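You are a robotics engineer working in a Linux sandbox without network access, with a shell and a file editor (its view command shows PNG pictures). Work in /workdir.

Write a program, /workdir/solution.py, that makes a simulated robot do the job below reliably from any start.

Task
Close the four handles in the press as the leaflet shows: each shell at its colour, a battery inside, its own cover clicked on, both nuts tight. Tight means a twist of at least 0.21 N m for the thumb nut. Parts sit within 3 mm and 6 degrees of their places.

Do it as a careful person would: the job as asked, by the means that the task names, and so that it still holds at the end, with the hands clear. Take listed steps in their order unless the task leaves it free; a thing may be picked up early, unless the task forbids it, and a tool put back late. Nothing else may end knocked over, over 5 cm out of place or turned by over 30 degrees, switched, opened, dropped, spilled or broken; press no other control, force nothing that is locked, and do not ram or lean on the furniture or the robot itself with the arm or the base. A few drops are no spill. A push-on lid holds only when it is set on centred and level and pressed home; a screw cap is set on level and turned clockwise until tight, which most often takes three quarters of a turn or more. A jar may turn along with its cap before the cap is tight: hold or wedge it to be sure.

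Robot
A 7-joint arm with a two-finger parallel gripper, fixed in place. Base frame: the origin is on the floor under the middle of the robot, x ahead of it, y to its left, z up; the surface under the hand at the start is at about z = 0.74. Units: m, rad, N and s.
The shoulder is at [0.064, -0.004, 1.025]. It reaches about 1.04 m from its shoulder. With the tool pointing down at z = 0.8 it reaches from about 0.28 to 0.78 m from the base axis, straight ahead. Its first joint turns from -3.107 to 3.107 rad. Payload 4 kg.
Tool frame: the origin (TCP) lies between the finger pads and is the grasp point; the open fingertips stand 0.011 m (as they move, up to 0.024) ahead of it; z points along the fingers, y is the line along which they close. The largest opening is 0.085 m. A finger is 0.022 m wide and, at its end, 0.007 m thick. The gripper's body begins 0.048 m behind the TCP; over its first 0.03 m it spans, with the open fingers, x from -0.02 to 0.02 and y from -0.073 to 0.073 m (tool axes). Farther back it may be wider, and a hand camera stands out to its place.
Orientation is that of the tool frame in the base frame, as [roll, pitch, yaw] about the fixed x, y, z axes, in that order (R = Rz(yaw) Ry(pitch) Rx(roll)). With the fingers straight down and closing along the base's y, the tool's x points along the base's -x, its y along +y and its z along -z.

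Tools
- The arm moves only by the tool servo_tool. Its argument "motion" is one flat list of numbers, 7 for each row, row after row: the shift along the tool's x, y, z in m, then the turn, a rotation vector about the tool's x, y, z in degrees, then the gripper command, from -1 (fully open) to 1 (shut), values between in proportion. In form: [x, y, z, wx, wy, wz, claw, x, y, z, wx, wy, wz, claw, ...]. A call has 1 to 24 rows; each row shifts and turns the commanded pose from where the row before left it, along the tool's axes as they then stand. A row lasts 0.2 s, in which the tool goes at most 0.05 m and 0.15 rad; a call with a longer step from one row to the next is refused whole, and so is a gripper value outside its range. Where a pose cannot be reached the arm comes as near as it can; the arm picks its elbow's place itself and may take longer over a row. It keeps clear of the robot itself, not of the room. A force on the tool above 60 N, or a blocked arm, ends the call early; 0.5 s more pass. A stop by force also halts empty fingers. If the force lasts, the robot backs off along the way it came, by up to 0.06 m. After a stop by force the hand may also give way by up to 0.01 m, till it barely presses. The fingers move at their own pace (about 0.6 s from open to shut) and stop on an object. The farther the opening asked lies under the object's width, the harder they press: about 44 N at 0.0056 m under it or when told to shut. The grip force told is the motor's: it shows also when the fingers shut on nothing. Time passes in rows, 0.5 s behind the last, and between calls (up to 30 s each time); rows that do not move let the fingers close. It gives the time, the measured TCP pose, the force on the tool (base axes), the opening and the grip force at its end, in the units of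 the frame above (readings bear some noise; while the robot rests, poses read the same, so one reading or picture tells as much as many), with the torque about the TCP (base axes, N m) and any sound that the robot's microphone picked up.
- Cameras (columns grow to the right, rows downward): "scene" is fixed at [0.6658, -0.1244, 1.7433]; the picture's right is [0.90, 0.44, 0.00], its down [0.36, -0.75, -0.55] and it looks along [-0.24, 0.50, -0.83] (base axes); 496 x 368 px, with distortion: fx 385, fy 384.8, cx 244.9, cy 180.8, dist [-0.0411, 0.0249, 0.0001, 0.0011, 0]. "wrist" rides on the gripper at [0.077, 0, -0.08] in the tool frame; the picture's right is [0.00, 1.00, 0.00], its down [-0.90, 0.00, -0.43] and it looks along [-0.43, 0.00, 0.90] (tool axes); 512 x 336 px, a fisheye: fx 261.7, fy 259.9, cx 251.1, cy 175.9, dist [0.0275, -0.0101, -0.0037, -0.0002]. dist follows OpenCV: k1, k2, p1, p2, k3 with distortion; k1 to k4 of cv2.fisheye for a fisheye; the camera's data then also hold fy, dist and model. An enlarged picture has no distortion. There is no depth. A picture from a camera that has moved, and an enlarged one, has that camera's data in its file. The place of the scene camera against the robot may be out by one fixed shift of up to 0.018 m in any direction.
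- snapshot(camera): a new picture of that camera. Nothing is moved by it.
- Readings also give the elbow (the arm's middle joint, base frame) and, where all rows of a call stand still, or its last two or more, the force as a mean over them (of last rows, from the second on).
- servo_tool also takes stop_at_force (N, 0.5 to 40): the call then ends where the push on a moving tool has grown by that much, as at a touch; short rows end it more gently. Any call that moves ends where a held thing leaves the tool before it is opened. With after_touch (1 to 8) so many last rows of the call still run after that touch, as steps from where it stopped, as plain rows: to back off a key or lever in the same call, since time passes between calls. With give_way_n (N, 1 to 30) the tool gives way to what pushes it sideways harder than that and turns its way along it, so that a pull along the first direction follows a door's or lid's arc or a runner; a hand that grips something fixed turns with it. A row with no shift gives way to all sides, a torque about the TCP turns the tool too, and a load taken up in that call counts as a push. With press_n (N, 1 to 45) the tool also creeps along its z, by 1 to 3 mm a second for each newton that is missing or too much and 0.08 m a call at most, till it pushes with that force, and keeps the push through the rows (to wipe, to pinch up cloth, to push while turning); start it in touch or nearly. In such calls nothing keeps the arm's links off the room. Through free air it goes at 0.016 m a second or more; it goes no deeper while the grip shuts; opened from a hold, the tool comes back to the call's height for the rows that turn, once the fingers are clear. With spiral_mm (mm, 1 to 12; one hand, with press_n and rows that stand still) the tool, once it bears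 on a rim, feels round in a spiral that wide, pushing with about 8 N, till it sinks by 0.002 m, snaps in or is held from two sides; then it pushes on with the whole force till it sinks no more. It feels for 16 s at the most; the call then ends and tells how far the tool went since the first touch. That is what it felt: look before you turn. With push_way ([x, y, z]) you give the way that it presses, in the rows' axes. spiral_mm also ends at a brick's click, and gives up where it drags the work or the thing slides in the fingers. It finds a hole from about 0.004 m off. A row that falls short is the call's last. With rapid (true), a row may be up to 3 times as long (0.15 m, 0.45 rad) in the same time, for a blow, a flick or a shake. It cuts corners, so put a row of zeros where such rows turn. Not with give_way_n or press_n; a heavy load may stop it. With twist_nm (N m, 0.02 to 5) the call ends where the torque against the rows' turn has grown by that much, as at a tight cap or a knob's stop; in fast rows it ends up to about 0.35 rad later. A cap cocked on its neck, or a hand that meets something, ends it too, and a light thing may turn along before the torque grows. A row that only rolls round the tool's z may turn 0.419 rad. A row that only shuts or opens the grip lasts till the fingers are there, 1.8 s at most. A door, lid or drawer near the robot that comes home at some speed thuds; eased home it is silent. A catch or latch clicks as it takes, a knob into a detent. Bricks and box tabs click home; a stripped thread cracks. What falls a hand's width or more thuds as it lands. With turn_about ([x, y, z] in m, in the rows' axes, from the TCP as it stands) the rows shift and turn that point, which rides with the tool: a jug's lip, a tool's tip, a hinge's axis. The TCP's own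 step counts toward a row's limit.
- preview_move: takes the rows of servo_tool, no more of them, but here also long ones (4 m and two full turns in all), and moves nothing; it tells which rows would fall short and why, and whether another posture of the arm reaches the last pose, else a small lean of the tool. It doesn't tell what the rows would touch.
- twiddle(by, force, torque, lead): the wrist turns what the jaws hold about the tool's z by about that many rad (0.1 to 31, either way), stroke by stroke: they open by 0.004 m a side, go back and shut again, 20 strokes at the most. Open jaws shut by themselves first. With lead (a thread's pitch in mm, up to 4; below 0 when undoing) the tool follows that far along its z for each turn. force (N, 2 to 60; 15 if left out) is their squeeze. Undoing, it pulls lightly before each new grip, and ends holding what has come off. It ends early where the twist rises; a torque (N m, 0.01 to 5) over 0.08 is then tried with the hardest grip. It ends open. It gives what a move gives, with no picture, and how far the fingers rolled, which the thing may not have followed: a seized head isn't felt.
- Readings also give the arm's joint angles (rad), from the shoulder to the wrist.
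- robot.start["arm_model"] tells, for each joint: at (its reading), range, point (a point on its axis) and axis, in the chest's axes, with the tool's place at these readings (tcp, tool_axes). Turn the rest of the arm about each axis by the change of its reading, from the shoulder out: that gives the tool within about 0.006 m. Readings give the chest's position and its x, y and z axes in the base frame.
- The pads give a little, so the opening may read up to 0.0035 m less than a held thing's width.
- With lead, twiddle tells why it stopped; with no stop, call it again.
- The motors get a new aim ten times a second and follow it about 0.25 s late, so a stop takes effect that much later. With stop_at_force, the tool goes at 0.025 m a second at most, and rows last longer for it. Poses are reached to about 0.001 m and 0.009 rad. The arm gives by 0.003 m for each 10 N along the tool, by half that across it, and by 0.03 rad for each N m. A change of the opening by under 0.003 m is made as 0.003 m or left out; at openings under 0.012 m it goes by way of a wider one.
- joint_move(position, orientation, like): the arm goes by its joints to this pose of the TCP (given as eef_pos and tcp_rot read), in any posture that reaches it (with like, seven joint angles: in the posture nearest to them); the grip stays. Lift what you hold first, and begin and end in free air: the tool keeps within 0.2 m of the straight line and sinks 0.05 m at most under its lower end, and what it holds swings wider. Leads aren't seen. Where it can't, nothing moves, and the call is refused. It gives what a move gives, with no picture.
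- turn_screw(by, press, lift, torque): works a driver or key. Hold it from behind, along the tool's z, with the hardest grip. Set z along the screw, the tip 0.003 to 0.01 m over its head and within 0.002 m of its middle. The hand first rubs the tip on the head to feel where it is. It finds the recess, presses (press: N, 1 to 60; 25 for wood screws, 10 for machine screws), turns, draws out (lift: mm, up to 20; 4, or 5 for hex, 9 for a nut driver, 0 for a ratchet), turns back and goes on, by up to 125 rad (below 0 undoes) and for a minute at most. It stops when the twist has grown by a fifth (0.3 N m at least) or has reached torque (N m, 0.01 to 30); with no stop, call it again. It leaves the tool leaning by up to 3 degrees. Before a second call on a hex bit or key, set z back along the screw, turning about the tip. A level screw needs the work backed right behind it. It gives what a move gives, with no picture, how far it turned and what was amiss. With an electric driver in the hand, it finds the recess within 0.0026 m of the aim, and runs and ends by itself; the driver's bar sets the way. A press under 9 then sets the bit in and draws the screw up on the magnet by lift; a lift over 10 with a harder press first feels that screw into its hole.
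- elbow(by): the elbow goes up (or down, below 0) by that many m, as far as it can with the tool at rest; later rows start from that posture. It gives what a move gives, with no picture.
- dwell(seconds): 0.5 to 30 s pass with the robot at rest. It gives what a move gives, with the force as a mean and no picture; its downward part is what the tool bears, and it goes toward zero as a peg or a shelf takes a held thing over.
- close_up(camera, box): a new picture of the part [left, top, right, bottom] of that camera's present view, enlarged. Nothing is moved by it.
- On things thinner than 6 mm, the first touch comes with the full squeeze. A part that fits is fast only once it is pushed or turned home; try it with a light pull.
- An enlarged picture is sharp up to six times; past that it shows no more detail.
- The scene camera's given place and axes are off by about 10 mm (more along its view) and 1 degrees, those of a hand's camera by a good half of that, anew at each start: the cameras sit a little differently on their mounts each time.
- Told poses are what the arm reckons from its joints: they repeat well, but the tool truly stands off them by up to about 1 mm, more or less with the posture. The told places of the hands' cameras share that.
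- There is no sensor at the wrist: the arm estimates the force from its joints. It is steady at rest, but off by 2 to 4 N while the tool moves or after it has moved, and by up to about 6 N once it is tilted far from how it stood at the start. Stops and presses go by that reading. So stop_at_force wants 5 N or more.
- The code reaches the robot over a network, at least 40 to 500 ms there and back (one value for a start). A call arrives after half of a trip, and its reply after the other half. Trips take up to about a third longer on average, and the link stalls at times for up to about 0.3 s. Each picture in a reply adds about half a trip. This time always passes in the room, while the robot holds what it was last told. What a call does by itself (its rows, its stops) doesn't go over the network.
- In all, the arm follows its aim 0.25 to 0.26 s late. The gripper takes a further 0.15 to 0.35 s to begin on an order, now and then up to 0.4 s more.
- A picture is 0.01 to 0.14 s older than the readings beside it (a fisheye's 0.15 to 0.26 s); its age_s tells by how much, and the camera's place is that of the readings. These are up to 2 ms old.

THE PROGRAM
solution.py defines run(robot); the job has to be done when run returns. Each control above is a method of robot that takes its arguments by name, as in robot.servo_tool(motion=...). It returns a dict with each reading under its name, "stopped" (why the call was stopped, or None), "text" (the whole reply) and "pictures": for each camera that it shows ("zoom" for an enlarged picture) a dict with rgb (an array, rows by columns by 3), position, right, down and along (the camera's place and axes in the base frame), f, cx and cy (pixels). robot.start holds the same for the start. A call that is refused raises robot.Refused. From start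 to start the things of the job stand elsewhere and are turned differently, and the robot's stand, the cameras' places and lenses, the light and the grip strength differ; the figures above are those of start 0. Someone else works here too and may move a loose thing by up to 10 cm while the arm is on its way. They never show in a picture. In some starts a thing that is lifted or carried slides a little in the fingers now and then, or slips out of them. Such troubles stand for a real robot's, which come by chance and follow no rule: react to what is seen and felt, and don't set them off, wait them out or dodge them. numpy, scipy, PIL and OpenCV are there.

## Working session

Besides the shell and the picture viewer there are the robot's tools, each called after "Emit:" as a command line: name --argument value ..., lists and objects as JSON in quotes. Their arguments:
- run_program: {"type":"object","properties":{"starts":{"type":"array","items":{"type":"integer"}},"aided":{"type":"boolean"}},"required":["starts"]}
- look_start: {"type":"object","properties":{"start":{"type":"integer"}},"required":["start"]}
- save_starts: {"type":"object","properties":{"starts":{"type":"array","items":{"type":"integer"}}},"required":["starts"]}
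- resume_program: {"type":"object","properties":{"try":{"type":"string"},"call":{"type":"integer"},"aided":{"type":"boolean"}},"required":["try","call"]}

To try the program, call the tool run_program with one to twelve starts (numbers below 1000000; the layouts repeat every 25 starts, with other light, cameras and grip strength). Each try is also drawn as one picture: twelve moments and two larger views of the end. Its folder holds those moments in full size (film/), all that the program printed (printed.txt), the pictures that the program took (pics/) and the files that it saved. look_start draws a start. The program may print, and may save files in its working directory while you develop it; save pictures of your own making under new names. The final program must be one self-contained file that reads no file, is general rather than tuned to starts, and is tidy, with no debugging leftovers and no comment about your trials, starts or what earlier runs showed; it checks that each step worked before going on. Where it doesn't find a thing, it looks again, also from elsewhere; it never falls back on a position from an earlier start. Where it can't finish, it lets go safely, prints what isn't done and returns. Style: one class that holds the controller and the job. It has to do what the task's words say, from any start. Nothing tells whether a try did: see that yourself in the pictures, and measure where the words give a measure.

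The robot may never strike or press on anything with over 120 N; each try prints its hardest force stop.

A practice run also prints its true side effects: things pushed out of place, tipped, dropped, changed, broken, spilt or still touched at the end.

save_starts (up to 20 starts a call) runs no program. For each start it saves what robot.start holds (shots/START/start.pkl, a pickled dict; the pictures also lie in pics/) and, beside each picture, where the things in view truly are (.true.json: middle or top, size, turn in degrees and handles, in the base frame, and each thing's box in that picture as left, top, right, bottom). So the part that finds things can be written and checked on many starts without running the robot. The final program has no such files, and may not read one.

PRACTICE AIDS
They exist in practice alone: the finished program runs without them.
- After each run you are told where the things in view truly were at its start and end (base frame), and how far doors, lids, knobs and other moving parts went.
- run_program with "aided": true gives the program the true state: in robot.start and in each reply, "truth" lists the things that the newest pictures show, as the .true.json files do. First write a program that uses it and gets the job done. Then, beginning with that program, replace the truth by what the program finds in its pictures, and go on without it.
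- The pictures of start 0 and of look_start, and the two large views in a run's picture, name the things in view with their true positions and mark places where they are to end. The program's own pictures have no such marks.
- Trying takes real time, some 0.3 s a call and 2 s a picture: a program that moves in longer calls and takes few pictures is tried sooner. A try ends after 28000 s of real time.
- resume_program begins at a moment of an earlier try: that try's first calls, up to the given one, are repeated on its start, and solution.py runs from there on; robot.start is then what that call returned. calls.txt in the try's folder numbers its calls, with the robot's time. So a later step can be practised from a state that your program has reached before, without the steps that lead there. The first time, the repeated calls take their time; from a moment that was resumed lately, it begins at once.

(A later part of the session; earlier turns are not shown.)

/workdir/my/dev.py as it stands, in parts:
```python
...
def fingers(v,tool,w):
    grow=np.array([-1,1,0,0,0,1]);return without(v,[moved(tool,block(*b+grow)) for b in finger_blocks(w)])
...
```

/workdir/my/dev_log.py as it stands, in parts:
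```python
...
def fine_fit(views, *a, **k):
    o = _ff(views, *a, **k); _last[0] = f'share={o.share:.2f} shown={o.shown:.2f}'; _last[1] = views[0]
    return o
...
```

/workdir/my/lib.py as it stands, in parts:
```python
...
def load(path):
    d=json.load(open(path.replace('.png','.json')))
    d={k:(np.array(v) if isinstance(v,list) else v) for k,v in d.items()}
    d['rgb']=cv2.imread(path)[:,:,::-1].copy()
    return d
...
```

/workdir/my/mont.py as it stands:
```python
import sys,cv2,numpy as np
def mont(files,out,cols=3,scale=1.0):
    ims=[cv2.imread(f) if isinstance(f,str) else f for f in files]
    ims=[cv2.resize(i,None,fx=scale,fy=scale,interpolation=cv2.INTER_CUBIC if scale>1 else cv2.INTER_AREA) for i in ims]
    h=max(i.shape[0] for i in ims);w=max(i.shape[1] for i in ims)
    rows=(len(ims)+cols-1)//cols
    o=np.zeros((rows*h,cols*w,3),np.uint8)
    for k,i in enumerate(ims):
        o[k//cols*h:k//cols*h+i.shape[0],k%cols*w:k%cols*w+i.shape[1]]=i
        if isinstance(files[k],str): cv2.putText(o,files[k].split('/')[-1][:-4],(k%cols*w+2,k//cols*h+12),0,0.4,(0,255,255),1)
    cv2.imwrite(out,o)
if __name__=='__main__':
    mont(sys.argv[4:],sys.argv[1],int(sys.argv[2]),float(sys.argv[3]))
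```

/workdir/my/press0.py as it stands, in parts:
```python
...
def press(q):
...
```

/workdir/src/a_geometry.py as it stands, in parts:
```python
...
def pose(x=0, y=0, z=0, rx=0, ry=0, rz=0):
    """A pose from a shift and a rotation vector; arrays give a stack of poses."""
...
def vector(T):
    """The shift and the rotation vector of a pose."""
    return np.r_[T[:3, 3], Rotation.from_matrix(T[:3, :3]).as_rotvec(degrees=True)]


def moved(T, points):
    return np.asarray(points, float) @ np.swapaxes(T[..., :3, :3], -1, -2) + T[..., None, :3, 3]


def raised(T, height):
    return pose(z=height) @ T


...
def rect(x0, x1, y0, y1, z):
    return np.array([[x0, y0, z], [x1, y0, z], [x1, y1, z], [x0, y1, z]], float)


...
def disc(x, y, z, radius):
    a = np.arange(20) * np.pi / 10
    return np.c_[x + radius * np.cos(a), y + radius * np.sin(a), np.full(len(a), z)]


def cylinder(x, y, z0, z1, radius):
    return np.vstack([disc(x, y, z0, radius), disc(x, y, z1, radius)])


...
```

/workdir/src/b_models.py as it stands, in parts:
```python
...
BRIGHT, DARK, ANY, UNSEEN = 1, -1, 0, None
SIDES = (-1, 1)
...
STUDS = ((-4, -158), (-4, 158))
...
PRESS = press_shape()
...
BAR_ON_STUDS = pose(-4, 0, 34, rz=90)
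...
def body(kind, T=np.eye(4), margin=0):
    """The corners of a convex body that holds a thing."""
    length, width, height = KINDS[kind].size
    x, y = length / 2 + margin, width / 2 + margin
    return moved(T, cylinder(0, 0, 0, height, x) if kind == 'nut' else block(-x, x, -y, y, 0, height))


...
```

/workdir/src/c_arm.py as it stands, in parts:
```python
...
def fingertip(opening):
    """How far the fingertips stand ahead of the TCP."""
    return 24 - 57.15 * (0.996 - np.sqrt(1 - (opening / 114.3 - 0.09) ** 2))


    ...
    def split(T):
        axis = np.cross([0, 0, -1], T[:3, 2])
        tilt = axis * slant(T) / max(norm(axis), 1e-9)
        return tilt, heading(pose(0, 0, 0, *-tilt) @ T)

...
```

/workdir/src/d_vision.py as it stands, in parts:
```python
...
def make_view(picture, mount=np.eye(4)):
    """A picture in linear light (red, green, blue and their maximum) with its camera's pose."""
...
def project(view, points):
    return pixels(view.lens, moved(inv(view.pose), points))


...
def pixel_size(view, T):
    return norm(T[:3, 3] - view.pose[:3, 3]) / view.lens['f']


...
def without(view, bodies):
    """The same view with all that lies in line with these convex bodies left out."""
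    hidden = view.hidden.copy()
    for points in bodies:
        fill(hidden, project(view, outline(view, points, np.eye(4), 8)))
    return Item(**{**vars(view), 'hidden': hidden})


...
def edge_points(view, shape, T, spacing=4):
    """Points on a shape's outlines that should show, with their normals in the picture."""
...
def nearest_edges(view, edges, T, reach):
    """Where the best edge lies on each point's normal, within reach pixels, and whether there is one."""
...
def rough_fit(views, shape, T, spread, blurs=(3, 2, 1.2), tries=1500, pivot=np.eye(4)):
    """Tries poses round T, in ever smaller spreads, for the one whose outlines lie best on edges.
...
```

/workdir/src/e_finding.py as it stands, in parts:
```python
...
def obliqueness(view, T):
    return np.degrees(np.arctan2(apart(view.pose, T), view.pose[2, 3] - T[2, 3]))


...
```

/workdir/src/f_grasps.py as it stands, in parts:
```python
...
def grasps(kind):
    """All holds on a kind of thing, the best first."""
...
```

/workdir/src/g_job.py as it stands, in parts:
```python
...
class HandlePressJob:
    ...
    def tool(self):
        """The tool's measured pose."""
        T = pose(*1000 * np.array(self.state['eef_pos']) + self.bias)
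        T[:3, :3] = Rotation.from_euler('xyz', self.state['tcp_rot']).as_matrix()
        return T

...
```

View /workdir/my/m.png

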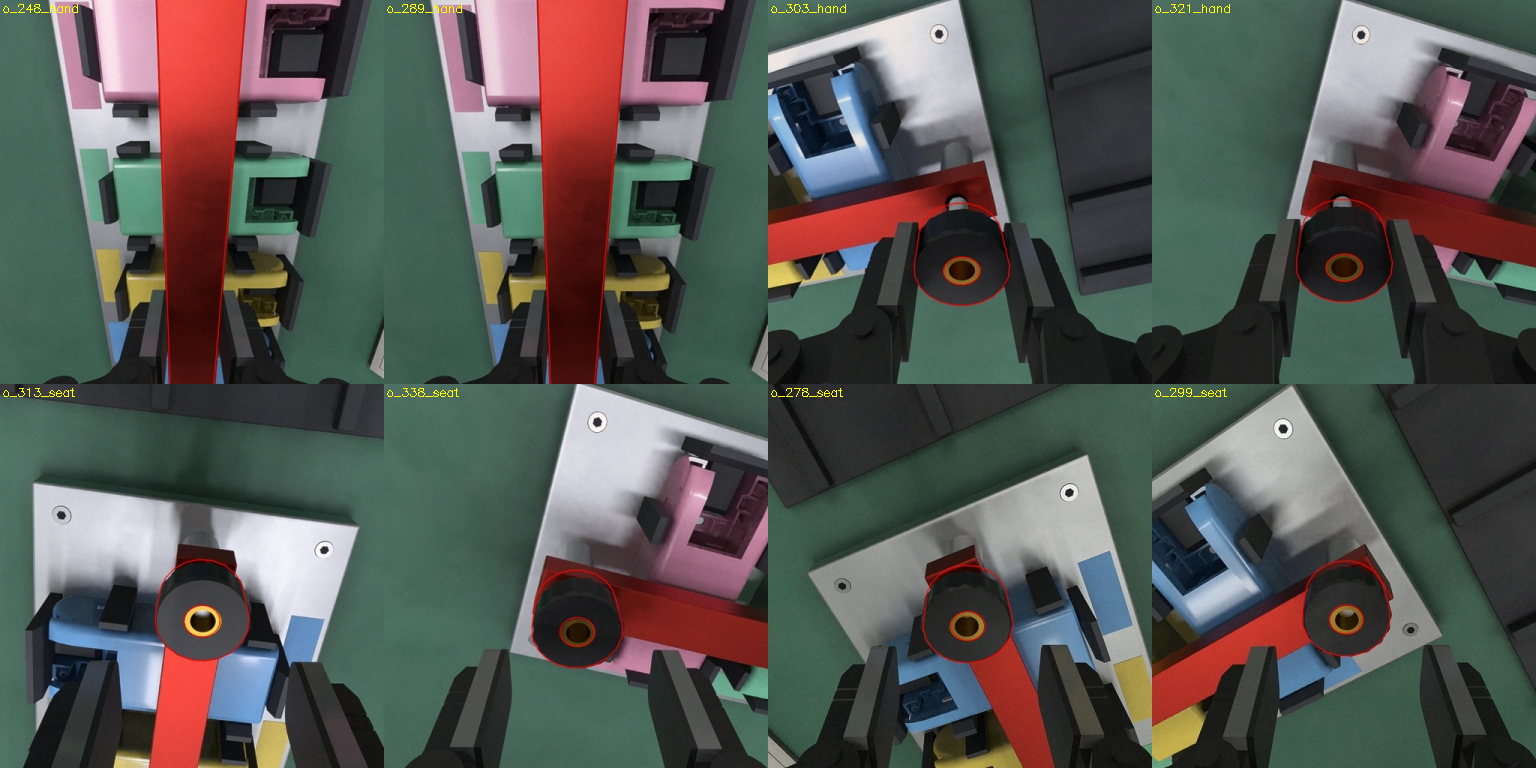

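```bash
cd /workdir/runs; ls 010_start2/pics | grep -c png; python3 - <<'EOF'
import cv2,numpy as np
L=[('010_start2/pics/303_zoom.png',(130,150,380,430)),('010_start2/pics/321_zoom.png',(130,150,380,430)),('010_start2/pics/313_zoom.png',(140,150,390,430)),('010_start2/pics/338_zoom.png',(130,150,380,430)),('010_start0/pics/278_zoom.png',(140,150,390,430)),('010_start0/pics/299_zoom.png',(140,150,390,430))]
o=[]
for f,(a,b,c,d) in L:
    im=cv2.imread(f)[b:d,a:c]; im=(255*(im/255.)**0.6).astype(np.uint8)
    o.append(cv2.resize(im,None,fx=2,fy=2,interpolation=cv2.INTER_CUBIC))
cv2.imwrite('../my/m.png',np.vstack([np.hstack(o[:3]),np.hstack(o[3:])]))
EOF
awk '$1>=262 && $1<=335' 010_start0/log.txt | cut -c1-230 | grep  'twidd\|in_hand\|inspect\|stop_at\|shift'
```

```text
98
 263  495.1     . servo 3 {'stop_at_force': 12} [-50.  360.8  11.8   0.1   0.2  40.1] w=52.0 F=[-0.1  0.7 -0.1] q3=0.02 joints allow a turn about the tool's z of=[3.316, -3.142]
 267  502.4     in_hand True change [-0.  -0.6 -0.3 -0.6  0.2 -0. ] vs plan [-0.1 -0.7 -0.  -0.6  0.2 -0. ] share=0.63 shown=0.70 (0.1s)
 267  502.4     press_shift [-0.4 -0.1  0.2  0.   0.   0. ]
 269  505.3     . servo 2 {'stop_at_force': 7} [  -3.3 -158.1   84.2    0.1   -0.3  -15. ] w=31.2 F=[ 0.5 -2.3  1.2] q3=0.19 joints allow a turn about the tool's z of=[3.491, -3.665]
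 270  570.8     . twidd  {'by': 31, 'force': 15, 'torque': 0.32, 'lead': 1.25} [  -4.1 -157.5   81.6    0.2    0.4  165.3] w=46.8 F=[ 0.6 -0.4 -1. ] q3=0.64 mean force=[0.71, -0.36, -1.12] fingers rolled=15.708 strokes=6
 273  584.3     . twidd  {'by': 31, 'force': 15, 'torque': 0.32, 'lead': 1.25} [ -16.6 -136.6   74.3   -0.7    2.1  -39.3] w=34.8 F=[-0.9 -0.3  5.2] q3=1.52 stopped=the force on the tool passed its limit at 74 N (the readings are 
 275  614.9     . twidd  {'by': 31, 'force': 15, 'torque': 0.32, 'lead': 1.25} [  -4.  -158.3   73.9    0.1    0.1 -113.2] w=46.0 F=[-0.1  0.2 -0.7] q3=1.29 stopped=the twist at the wrist rose to the torque asked for mean force=[-
 278  618.1       press_shift [ 0.2 -0.1 -0.   0.   0.   0. ]
 278  618.1     inspect nut [ 1.7 -1.3  6.7  0.  -0.5 -0. ] share=0.87 shown=1.00 (0.1s)
 284  630.4     . servo 3 {'stop_at_force': 12} [  -1.6 -158.1   83.9   -0.6   -0.2  -14.9] w=52.0 F=[-0.1 -0.4 -0.9] q3=-0.01 joints allow a turn about the tool's z of=[3.316, -3.665] stops so far=1, the hardest at 74 N
 288  635.5     in_hand True change [-0.8 -1.8 -3.6 -0.6  0.4 -0. ] vs plan [-0.9 -1.9 -3.5 -0.6  0.4 -0. ] share=0.81 shown=0.71 (0.1s)
 288  635.5     press_shift [-0.5 -0.2  0.5  0.   0.   0.1]
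 290  638.4     . servo 2 {'stop_at_force': 7} [  -2.1 -158.2   84.2   -0.1   -0.5  -14.8] w=32.0 F=[ 11.5   9.4 -23.2] q3=-0.01 joints allow a turn about the tool's z of=[3.491, -3.665] stops so far=1, the hardest at 74 N
 291  703.8     . twidd  {'by': 31, 'force': 15, 'torque': 0.32, 'lead': 1.25} [  -3.8 -157.7   82.3    0.4    0.9  165.1] w=47.6 F=[ 0.6 -1.  -0.6] q3=0.64 mean force=[0.46, -0.83, -0.42] stops so far=1, the hardest at 74 N finge
 294  724.6     . twidd  {'by': 31, 'force': 15, 'torque': 0.32, 'lead': 1.25} [ -22.6 -139.3   74.5    1.2    0.   -42.8] w=0.0 F=[ 0.5 -0.3 -0.5] q3=1.27 stopped=the grip shut on nothing mean force=[0.5, -0.2, -0.53] stops so fa
 296  753.9     . twidd  {'by': 31, 'force': 15, 'torque': 0.32, 'lead': 1.25} [  -4.1 -157.9   74.4   -0.    -0.7  -31.1] w=46.8 F=[-0.7 -0.6 -1.5] q3=0.81 stopped=the twist at the wrist rose to the torque asked for mean force=[-
 299  757.0       press_shift [-0.3 -0.1  0.1  0.   0.  -0. ]
 299  757.0     inspect nut [ 1.3  2.1  3.3  0.2 -0.1 -0. ] share=0.60 shown=1.00 (0.1s)
 305  766.6     . servo 3 {'stop_at_force': 12} [  -1.2 -157.7   80.7    0.1   -0.1  -14.8] w=52.8 F=[0.6 0.1 0.1] q3=-0.00 joints allow a turn about the tool's z of=[3.491, -3.665] stops so far=1, the hardest at 74 N
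 309  771.2     in_hand True change [-1.4 -2.2 -4.4 -0.9  0.5  0. ] vs plan [-1.7 -2.6 -4.8 -0.9  0.5  0. ] share=0.78 shown=0.73 (0.1s)
 309  771.2     press_shift [-0.4  0.2  0.3  0.   0.   0.1]
 311  774.1     . servo 2 {'stop_at_force': 7} [  -1.8 -158.3   81.2   -0.2   -0.6  -15.1] w=32.0 F=[ 16.3  10.9 -24.3] q3=-0.00 joints allow a turn about the tool's z of=[3.491, -3.665] stops so far=1, the hardest at 74 N
 312  787.0     . twidd  {'by': 31, 'force': 15, 'torque': 0.32, 'lead': 1.25} [  -2.1 -158.9   81.5    0.1   -1.1  -36.2] w=48.1 F=[0.  0.  0.3] q3=0.09 stopped=the twist at the wrist rose to the torque asked for mean force=[0.28
 315  790.1       press_shift [-0.1  0.1 -0.1  0.   0.  -0.1]
 315  790.1     inspect nut [ 0.7 -0.   2.7 -5.5  1.9  0.1] share=0.75 shown=1.00 (0.1s)
 319  796.1     . servo 3 {'stop_at_force': 12} [  -1.4 -158.9   79.6   -1.     5.6  -15. ] w=52.0 F=[-0.2 -0.4 -0.6] q3=0.01 joints allow a turn about the tool's z of=[3.316, -3.491] stops so far=1, the hardest at 74 N
 323  801.2     in_hand True change [-2.1 -3.9 -6.9 -3.   1.8 -0. ] vs plan [-1.9 -3.5 -7.4 -3.   1.8 -0. ] share=0.73 shown=0.75 (0.1s)
 323  801.2     press_shift [-0.3 -0.1  0.3  0.   0.   0.1]
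 325  804.8     . servo 2 {'stop_at_force': 7} [  -4.4 -157.5   81.2   -0.    -2.7  -14.7] w=31.7 F=[ 0.5  0.3 -2.3] q3=-0.01 stopped=stopped in row 2: the force on the tool changed by as much as was asked; the commanded pose now 
 326  816.3     . twidd  {'by': 31, 'force': 15, 'torque': 0.32, 'lead': 1.25} [  -4.7 -157.5   81.3    0.1   -3.3  -15.5] w=47.6 F=[ 0.7  0.  -0.6] q3=-0.00 stopped=the twist at the wrist rose to the torque asked for mean force=[
 329  819.5       press_shift [-0.2 -0.  -0.1  0.   0.  -0. ]
 329  819.5     inspect nut [-0.  -0.3  0.5 -3.7  0.7 -0.2] share=0.74 shown=1.00 (0.1s)
 333  826.3     . servo 3 {'stop_at_force': 12} [ 137.6 -455.5   14.3    0.3  -30.1  -30.1] w=52.8 F=[ 2.5 -1.   1.7] q3=0.04 joints allow a turn about the tool's z of=[3.316, -3.491] stops so far=2, the hardest at 74 N[ WARN:0@0.005] global loadsave.cpp:275 findDecoder imread_('010_start2/pics/303_zoom.png'): can't open/read file: check file path/integrity
Traceback (most recent call last):
  File "<stdin>", line 5, in <module>
TypeError: 'NoneType' object is not subscriptable
```

View /workdir/my/m.png

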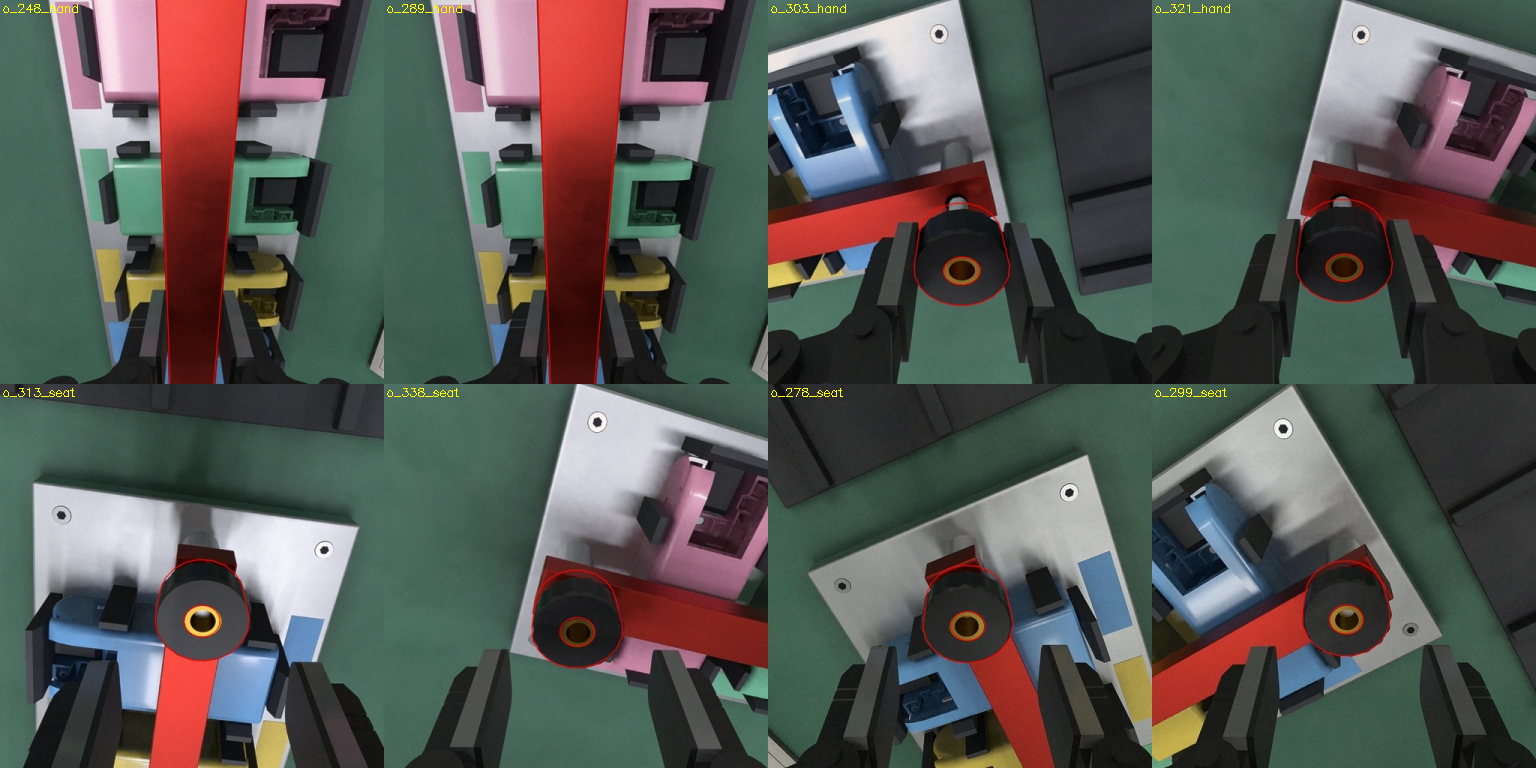

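```bash
cd /workdir/runs; ls 010_start2/pics | grep png | tail -32 | tr '\n' ' '; ls 010_start0/pics | grep png | tail -40 | tr '\n' ' '
```

```text
302_zoom.png 307_zoom.png 312_zoom.png 319_wrist.png 321_wrist.png 329_zoom.png 338_wrist.png 344_zoom.png 357_zoom.png 359_wrist.png 365_zoom.png 384_zoom.png 388_wrist.png 396_wrist.png 398_wrist.png 400_wrist.png 402_wrist.png 404_wrist.png 406_wrist.png 408_wrist.png 410_wrist.png 412_wrist.png 414_wrist.png 417_wrist.png 419_wrist.png 421_wrist.png 423_wrist.png 425_wrist.png 427_wrist.png 429_wrist.png 431_wrist.png 433_wrist.png 281_zoom.png 288_wrist.png 294_zoom.png 301_wrist.png 307_zoom.png 320_zoom.png 324_wrist.png 330_zoom.png 343_zoom.png 347_wrist.png 353_zoom.png 359_zoom.png 361_wrist.png 368_zoom.png 374_zoom.png 376_wrist.png 382_zoom.png 389_wrist.png 395_zoom.png 407_zoom.png 410_wrist.png 419_wrist.png 421_wrist.png 423_wrist.png 425_wrist.png 427_wrist.png 429_wrist.png 431_wrist.png 433_wrist.png 435_wrist.png 437_wrist.png 439_wrist.png 441_wrist.png 443_wrist.png 445_wrist.png 448_wrist.png 450_wrist.png 452_wrist.png 454_wrist.png 456_wrist.png 
```

```bash
cd /workdir/runs; df -h . | tail -1; cat 010_start2/pics/344_zoom.json | head -c 700; cat >> ../my/dev.py <<'EOF'
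import os
def load_pic(f):
    p=json.load(open(f[:-4]+'.json')); p['rgb']=cv2.imread(f)[:,:,::-1].copy(); return p
def looks(run):
    """call number in log.txt -> picture file"""
    ns=[int(l.split()[0]) for l in open(f'/workdir/runs/{run}/log.txt') if ' . snapshot' in l or ' . close_up' in l]
    fs=sorted((f for f in glob.glob(f'/workdir/runs/{run}/pics/*.png') if not os.path.basename(f).startswith('000')),key=lambda f:int(os.path.basename(f).split('_')[0]))
    assert len(ns)==len(fs),(len(ns),len(fs))
    return dict(zip(ns,fs))
def job(run): return Item(**pickle.load(open(f'/workdir/runs/{run}/job.pkl','rb')))
def view_at(run,n): return make_view(load_pic(looks(run)[n]),job(run).mount)
EOF
cd ../my; python3 - <<'EOF'
from dev import *
L=[('010_start2',303,(130,150,380,430)),('010_start2',321,(130,150,380,430)),('010_start2',313,(140,150,390,430)),('010_start2',338,(130,150,380,430)),('010_start0',278,(140,150,390,430)),('010_start0',299,(140,150,390,430))]
o=[]
for r,n,(a,b,c,d) in L:
    im=cv2.imread(looks(r)[n])[b:d,a:c]; im=(255*(im/255.)**0.6).astype(np.uint8)
    o.append(cv2.resize(im,None,fx=2,fy=2,interpolation=cv2.INTER_CUBIC))
cv2.imwrite('m.png',np.vstack([np.hstack(o[:3]),np.hstack(o[3:])]))
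EOF
```

```text
/dev/vda        252G  1.8G   80G   3% /
{"position": [0.6256, -0.1586, 0.9325], "right": [-0.2625, -0.9649, -0.0019], "down": [-0.8706, 0.236, 0.4316], "along": [-0.4161, 0.115, -0.9021], "f": 425.6, "cx": 241.8, "cy": 216.6, "age_s": 0.205}
```

View /workdir/my/m.png

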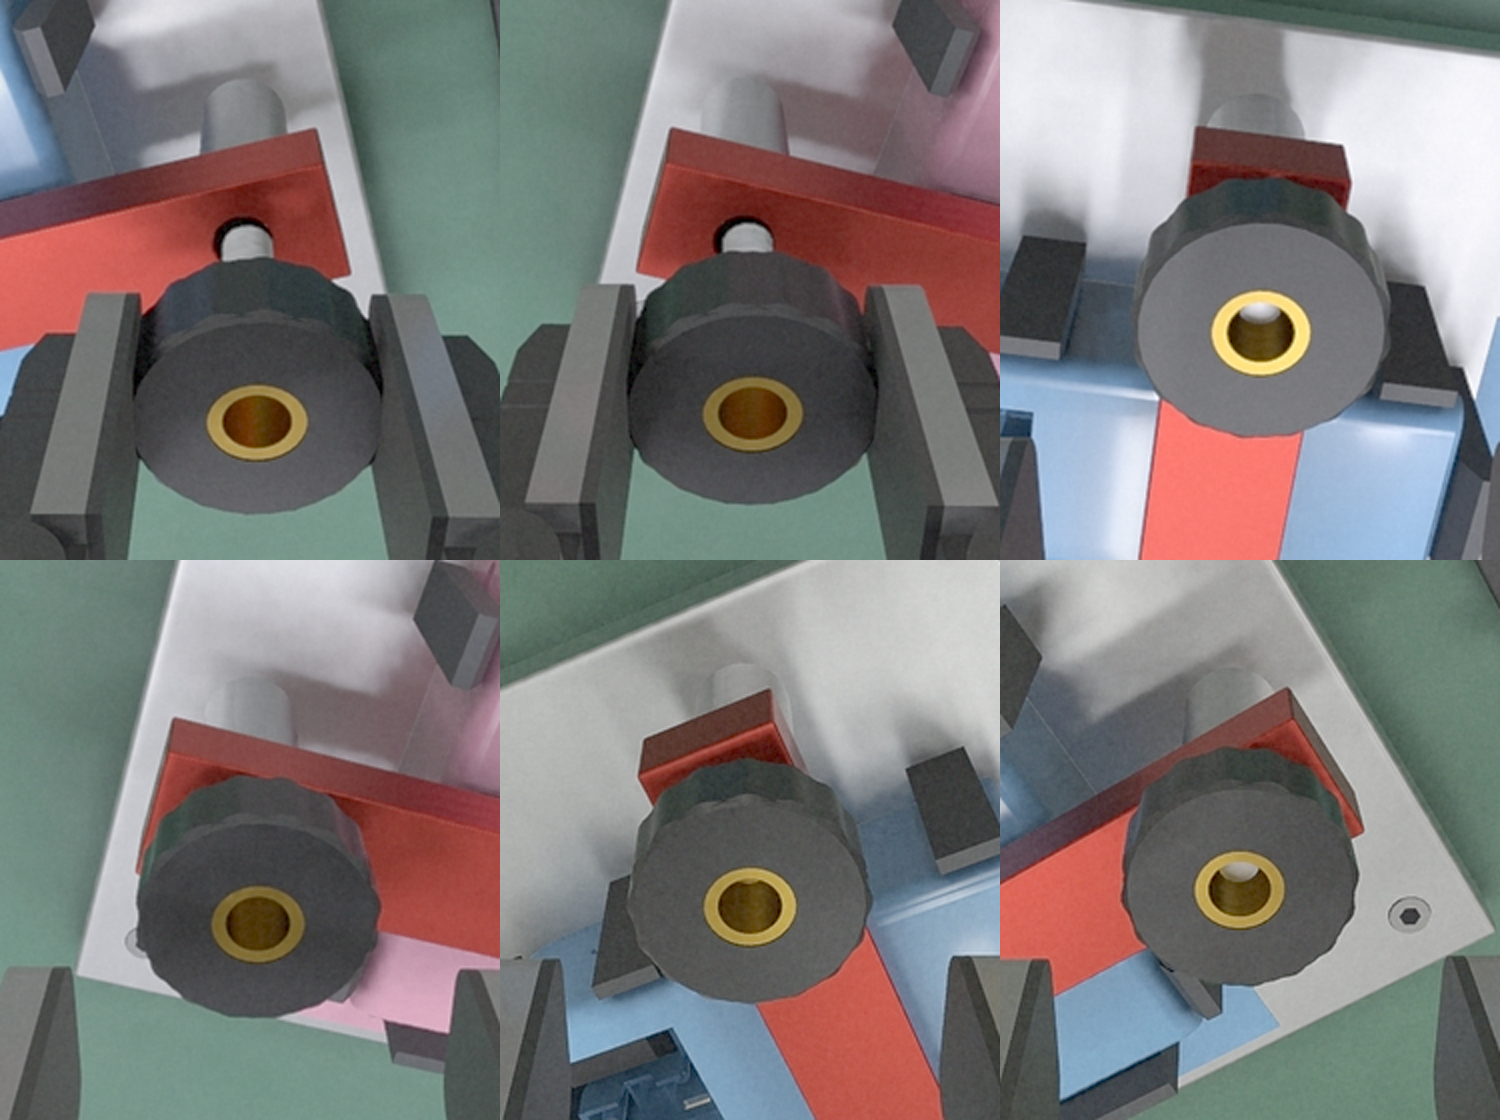

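```bash
cd /workdir/my; python3 - <<'EOF'
from dev import *
for r,n,st in [('010_start2',313,0),('010_start0',299,0),('010_start0',315,0),('010_start0',329,0),('010_start0',278,0),('010_start2',338,1)]:
    j=job(r);v=view_at(r,n)
    near=[body(t.kind,t.pose,1) for t in j.things if t.state=='placed']+[body('nut',j.press@pose(*STUDS[st],55),3)]
    P=fine_fit([without(v,near)],PRESS,j.press,[.7,.7,.5,0,0,.15],reaches=(5,3,2.5)).pose
    T=P@pose(*STUDS[st],51)
    sh=[(disc(0,0,17,6),BRIGHT)]
    T=rough_fit([v],sh,raised(T,3),np.array([0,0,6,0,0,0]),tries=100)
    f=fine_fit([v],sh,T,[.3,.3,5,0,0,0],reaches=(5,3,2))
    e=edge_points(v,sh,f.pose);uv,ok=nearest_edges(v,e,f.pose,2);d=np.sum((uv-project(v,moved(f.pose,e.points)))*e.normal,1)*pixel_size(v,f.pose)
    out=[vector(inv(P@pose(*STUDS[st],51))@f.pose)[:3],f.share,'ring dr',np.median(d)]
    for name,sh in (('bore',[(disc(0,0,17,4.2),DARK)]),):
        e=edge_points(v,sh,f.pose);uv,ok=nearest_edges(v,e,f.pose,4);d=np.sum((uv-project(v,moved(f.pose,e.points)))*e.normal,1)*pixel_size(v,f.pose)
        out+=[name,np.median(d[ok])]
    sh=[(cylinder(0,0,4,16,15.7),DARK)]
    e=edge_points(v,sh,f.pose);uv,ok=nearest_edges(v,e,f.pose,8);d=np.sum((uv-project(v,moved(f.pose,e.points)))*e.normal,1)*pixel_size(v,f.pose)
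    lo=e.points[:,2]<5;hi=e.points[:,2]>15.5
    toward=(e.points[:,:2]@(inv(f.pose)@v.pose)[:2,3])/15.7/norm((inv(f.pose)@v.pose)[:2,3])
    out+=['low',np.median(d[ok&lo&(toward>.8)]),'hi',np.median(d[ok&hi&(toward<-.8)]),'side',np.median(d[ok&(abs(toward)<.4)]),'obl',obliqueness(v,f.pose)]
    print(r,n,*[np.round(x,2) if not isinstance(x,str) else x for x in out])
# bar
for r,n in [('010_start2',313),('010_start0',299),('010_start2',338),('010_start2',303),('010_start2',321)]:
    j=job(r);v=view_at(r,n)
    near=[body(t.kind,t.pose,1) for t in j.things if t.state=='placed']
    P=fine_fit([without(v,near)],PRESS,j.press,[.7,.7,.5,0,0,.15],reaches=(5,3,2.5)).pose
    sh=[(rect(-174,174,-11,11,17),ANY)]
    f=fine_fit([v],sh,P@BAR_ON_STUDS,[1,1,0,0,0,.3],reaches=(5,3,2))
    e=edge_points(v,sh,f.pose);uv,ok=nearest_edges(v,e,f.pose,4);d=np.sum((uv-project(v,moved(f.pose,e.points)))*e.normal,1)*pixel_size(v,f.pose@pose(*e.points.mean(0)))
    print(r,n,vector(inv(P@BAR_ON_STUDS)@f.pose),f.share,[round(float(np.median(d[ok&(e.points[:,1]*s>10.9)])),2) for s in SIDES])
EOF
```

```text
010_start2 313 [ 0.01 -0.09 -0.8 ] 1.0 ring dr 0.17 bore 0.15 low 1.02 hi 0.92 side 0.53 obl 27.68
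010_start0 299 [ 0.18  0.24 -0.66] 0.9 ring dr 0.08 bore 0.08 low 0.42 hi 0.78 side 0.95 obl 27.59
010_start0 315 [ 0.16  0.15 -0.53] 0.95 ring dr 0.08 bore 0.08 low 0.58 hi 0.99 side 0.91 obl 26.71
010_start0 329 [ 0.09  0.1  -0.77] 0.9 ring dr 0.13 bore 0.12 low 0.44 hi 0.89 side 1.08 obl 24.65
010_start0 278 [-0.05 -0.06  3.81] 1.0 ring dr 0.08 bore 0.18 low 0.75 hi 0.82 side 0.62 obl 29.03
010_start2 338 [0.08 0.02 3.42] 1.0 ring dr 0.12 bore 0.23 low 0.49 hi 0.9 side 1.07 obl 30.83
010_start2 313 [ 0.72 -0.71  0.    0.    0.   -0.03] 0.6403508771929824 [-0.11, -0.06]
010_start0 299 [-0.22 -1.09  0.    0.    0.   -0.01] 0.6343283582089553 [-0.04, -0.38]
010_start2 338 [ 1.27 -1.58  0.    0.    0.    0.07] 0.8230088495575221 [-0.24, -0.16]
010_start2 303 [ 0.26 -1.01  0.    0.    0.   -0.14] 0.7735849056603774 [-0.08, -0.3]
010_start2 321 [ 1.36 -0.98  0.    0.    0.    0.17] 0.7663551401869159 [-0.1, -0.24]
```

```bash
cd /workdir/my; cat > t7.py <<'EOF'
from dev import *
def fv(r,n,w):
    j=job(r);v=view_at(r,n);v.tool=v.told@inv(j.camera);tool=v.tool
    v=fingers(v,tool,w);v.tool=tool;return v
ims=[]
hold=grasps('nut')[0]
for shape in ([(disc(0,0,17,6.1),BRIGHT),(disc(0,0,17,4.35),DARK)],[(disc(0,0,17,6.1),BRIGHT),(disc(0,0,17,4.35),DARK),(cylinder(0,0,3.5,17,16.1),DARK)],[(disc(0,0,17,6.1),BRIGHT),(cylinder(0,0,3.5,17,16.1),DARK)]):
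  for r,n in [('010_start2',303),('010_start2',321),('010_start0',267)]:
    v=fv(r,n,31.5);T=v.tool@inv(hold.pose);pivot=hold.pose@pose(z=fingertip(32)-6)
    for spread in ([3,.5,0,0,0,0],[3,.5,2,.7,3,0]):
        f=fine_fit([v],shape,T,spread,reaches=(6,4,3),pivot=pivot);print(len(shape),r,n,vector(inv(T)@f.pose),round(f.share,2),end='   ')
    print()
hold=grasps('bar')[0]
for shape in ([(rect(-174,174,-11,11,17),BRIGHT)],[(rect(-174,174,-10.8,10.8,17),ANY)]):
  for r,n in [('010_start2',248),('010_start2',289),('010_start2',253),('010_start2',273),('010_start0',243)]:
    if n not in looks(r): n=min(looks(r),key=lambda k:abs(k-n))
    v=fv(r,n,22);T=v.tool@inv(hold.pose);pivot=hold.pose@pose(z=fingertip(22)-6)
    for spread in ([0,.5,0,0,0,.7],[0,.5,2,0,3,.7]):
        f=fine_fit([v],shape,T,spread,reaches=(6,4,3),pivot=pivot);print(r,n,vector(inv(T)@f.pose),round(f.share,2),end='   ')
    print()
    if shape[0][1]==ANY and n in(248,273): ims.append(cv2.resize(cv2.imread(looks(r)[n]),None,fx=1.5,fy=1.5))
cv2.imwrite('m.png',np.hstack(ims))
EOF
python3 t7.py; grep -A22 'fit_one plan(<red' ../runs/010_start0/log.txt | cut -c1-170 | grep 'in_hand\|stop_at\|shift'
```

```text
2 010_start2 303 [ 0.24  0.13 -0.    0.    0.    0.  ] 1.0   2 010_start2 303 [ 0.24  0.12 -0.19  0.01 -0.73  0.  ] 1.0   
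2 010_start2 321 [-0.09  0.04  0.   -0.   -0.    0.  ] 1.0   2 010_start2 321 [ 0.34  0.07  0.27  0.06 -0.62  0.  ] 1.0   
2 010_start0 267 [-0.52 -0.32  0.   -0.   -0.    0.  ] 1.0   2 010_start0 267 [ 0.15 -0.27  0.49  0.11 -0.87  0.  ] 1.0   
3 010_start2 303 [ 0.3   0.13 -0.    0.    0.    0.  ] 0.77   3 010_start2 303 [-2.05  0.06 -2.11  0.08  0.49  0.  ] 0.99   
3 010_start2 321 [-0.06  0.05  0.   -0.   -0.    0.  ] 0.79   3 010_start2 321 [-1.84  0.04 -1.58  0.19  0.4   0.  ] 0.97   
3 010_start0 267 [-0.51 -0.32 -0.   -0.   -0.    0.  ] 0.86   3 010_start0 267 [-1.95 -0.33 -1.52  0.11  0.11  0.  ] 0.98   
2 010_start2 303 [0.27 0.13 0.   0.   0.   0.  ] 0.72   2 010_start2 303 [-1.98  0.06 -2.05  0.09  0.13  0.  ] 0.99   
2 010_start2 321 [-0.13  0.05  0.   -0.   -0.    0.  ] 0.77   2 010_start2 321 [-1.73  0.04 -1.5   0.14 -0.02 -0.  ] 0.96   
2 010_start0 267 [-0.59 -0.31  0.   -0.   -0.    0.  ] 0.86   2 010_start0 267 [-1.86 -0.33 -1.46  0.06 -0.28  0.  ] 0.98   
010_start2 248 [-0.   -0.26  0.   -0.   -0.   -0.13] 0.71   010_start2 248 [ 0.25 -0.08 -4.61 -0.   -1.31 -0.08] 0.91   
010_start2 289 [-0.   -0.3  -0.    0.   -0.   -0.15] 0.77   010_start2 289 [ 0.17 -0.06 -4.02 -0.   -0.87 -0.14] 0.9   
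010_start2 253 [-0.   -0.6   0.   -0.    0.    0.61] 0.58   010_start2 253 [ 1.2  -0.12 -4.38 -0.   -6.28 -0.02] 0.85   
010_start2 273 [ 0.   -0.16  0.    0.   -0.    1.03] 0.52   010_start2 273 [  1.96   0.07  -1.98  -0.   -10.24  -0.07] 0.99   
010_start0 243 [-0.   -0.04 -0.    0.   -0.   -0.16] 0.71   010_start0 243 [ 0.1  -0.45 -4.15  0.   -0.54  0.19] 0.99   
010_start2 248 [-0.   -0.03  0.   -0.   -0.    0.08] 0.98   010_start2 248 [ 0.01  0.16  1.73 -0.   -0.03 -0.1 ] 0.97   
010_start2 289 [ 0.   -0.11 -0.    0.   -0.   -0.14] 0.73   010_start2 289 [-0.04  0.17  2.14  0.    0.21 -0.16] 0.99   
010_start2 253 [0.   0.35 0.   0.   0.   0.39] 0.58   010_start2 253 [ 0.91  0.16  1.88 -0.   -4.76 -0.08] 0.96   
010_start2 273 [ 0.    0.66  0.    0.   -0.    0.61] 0.58   010_start2 273 [ 1.56  0.23  2.53  0.   -8.16 -0.15] 1.0   
010_start0 243 [-0.   -0.32 -0.    0.    0.    0.3 ] 0.99   010_start0 243 [ 0.04 -0.22  2.13  0.   -0.2   0.17] 0.98   
 239  456.1     . servo 3 {'stop_at_force': 12} [-235.1    8.6   14.5    0.2    0.1   89. ] w=42.4 F=[1.3 0.2 0. ] q3=-0.14 joints allow a turn about the tool's z of=[5.5
 243  461.8     in_hand True change [ 0.1 -0.  -4.   0.  -0.5  0.2] vs plan [ 0.6 -0.  -4.1  0.  -0.5  0.2] share=0.99 shown=0.31 (0.0s)
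 243  461.8     press_shift [0.1 0.2 0.2 0.  0.  0. ]
```

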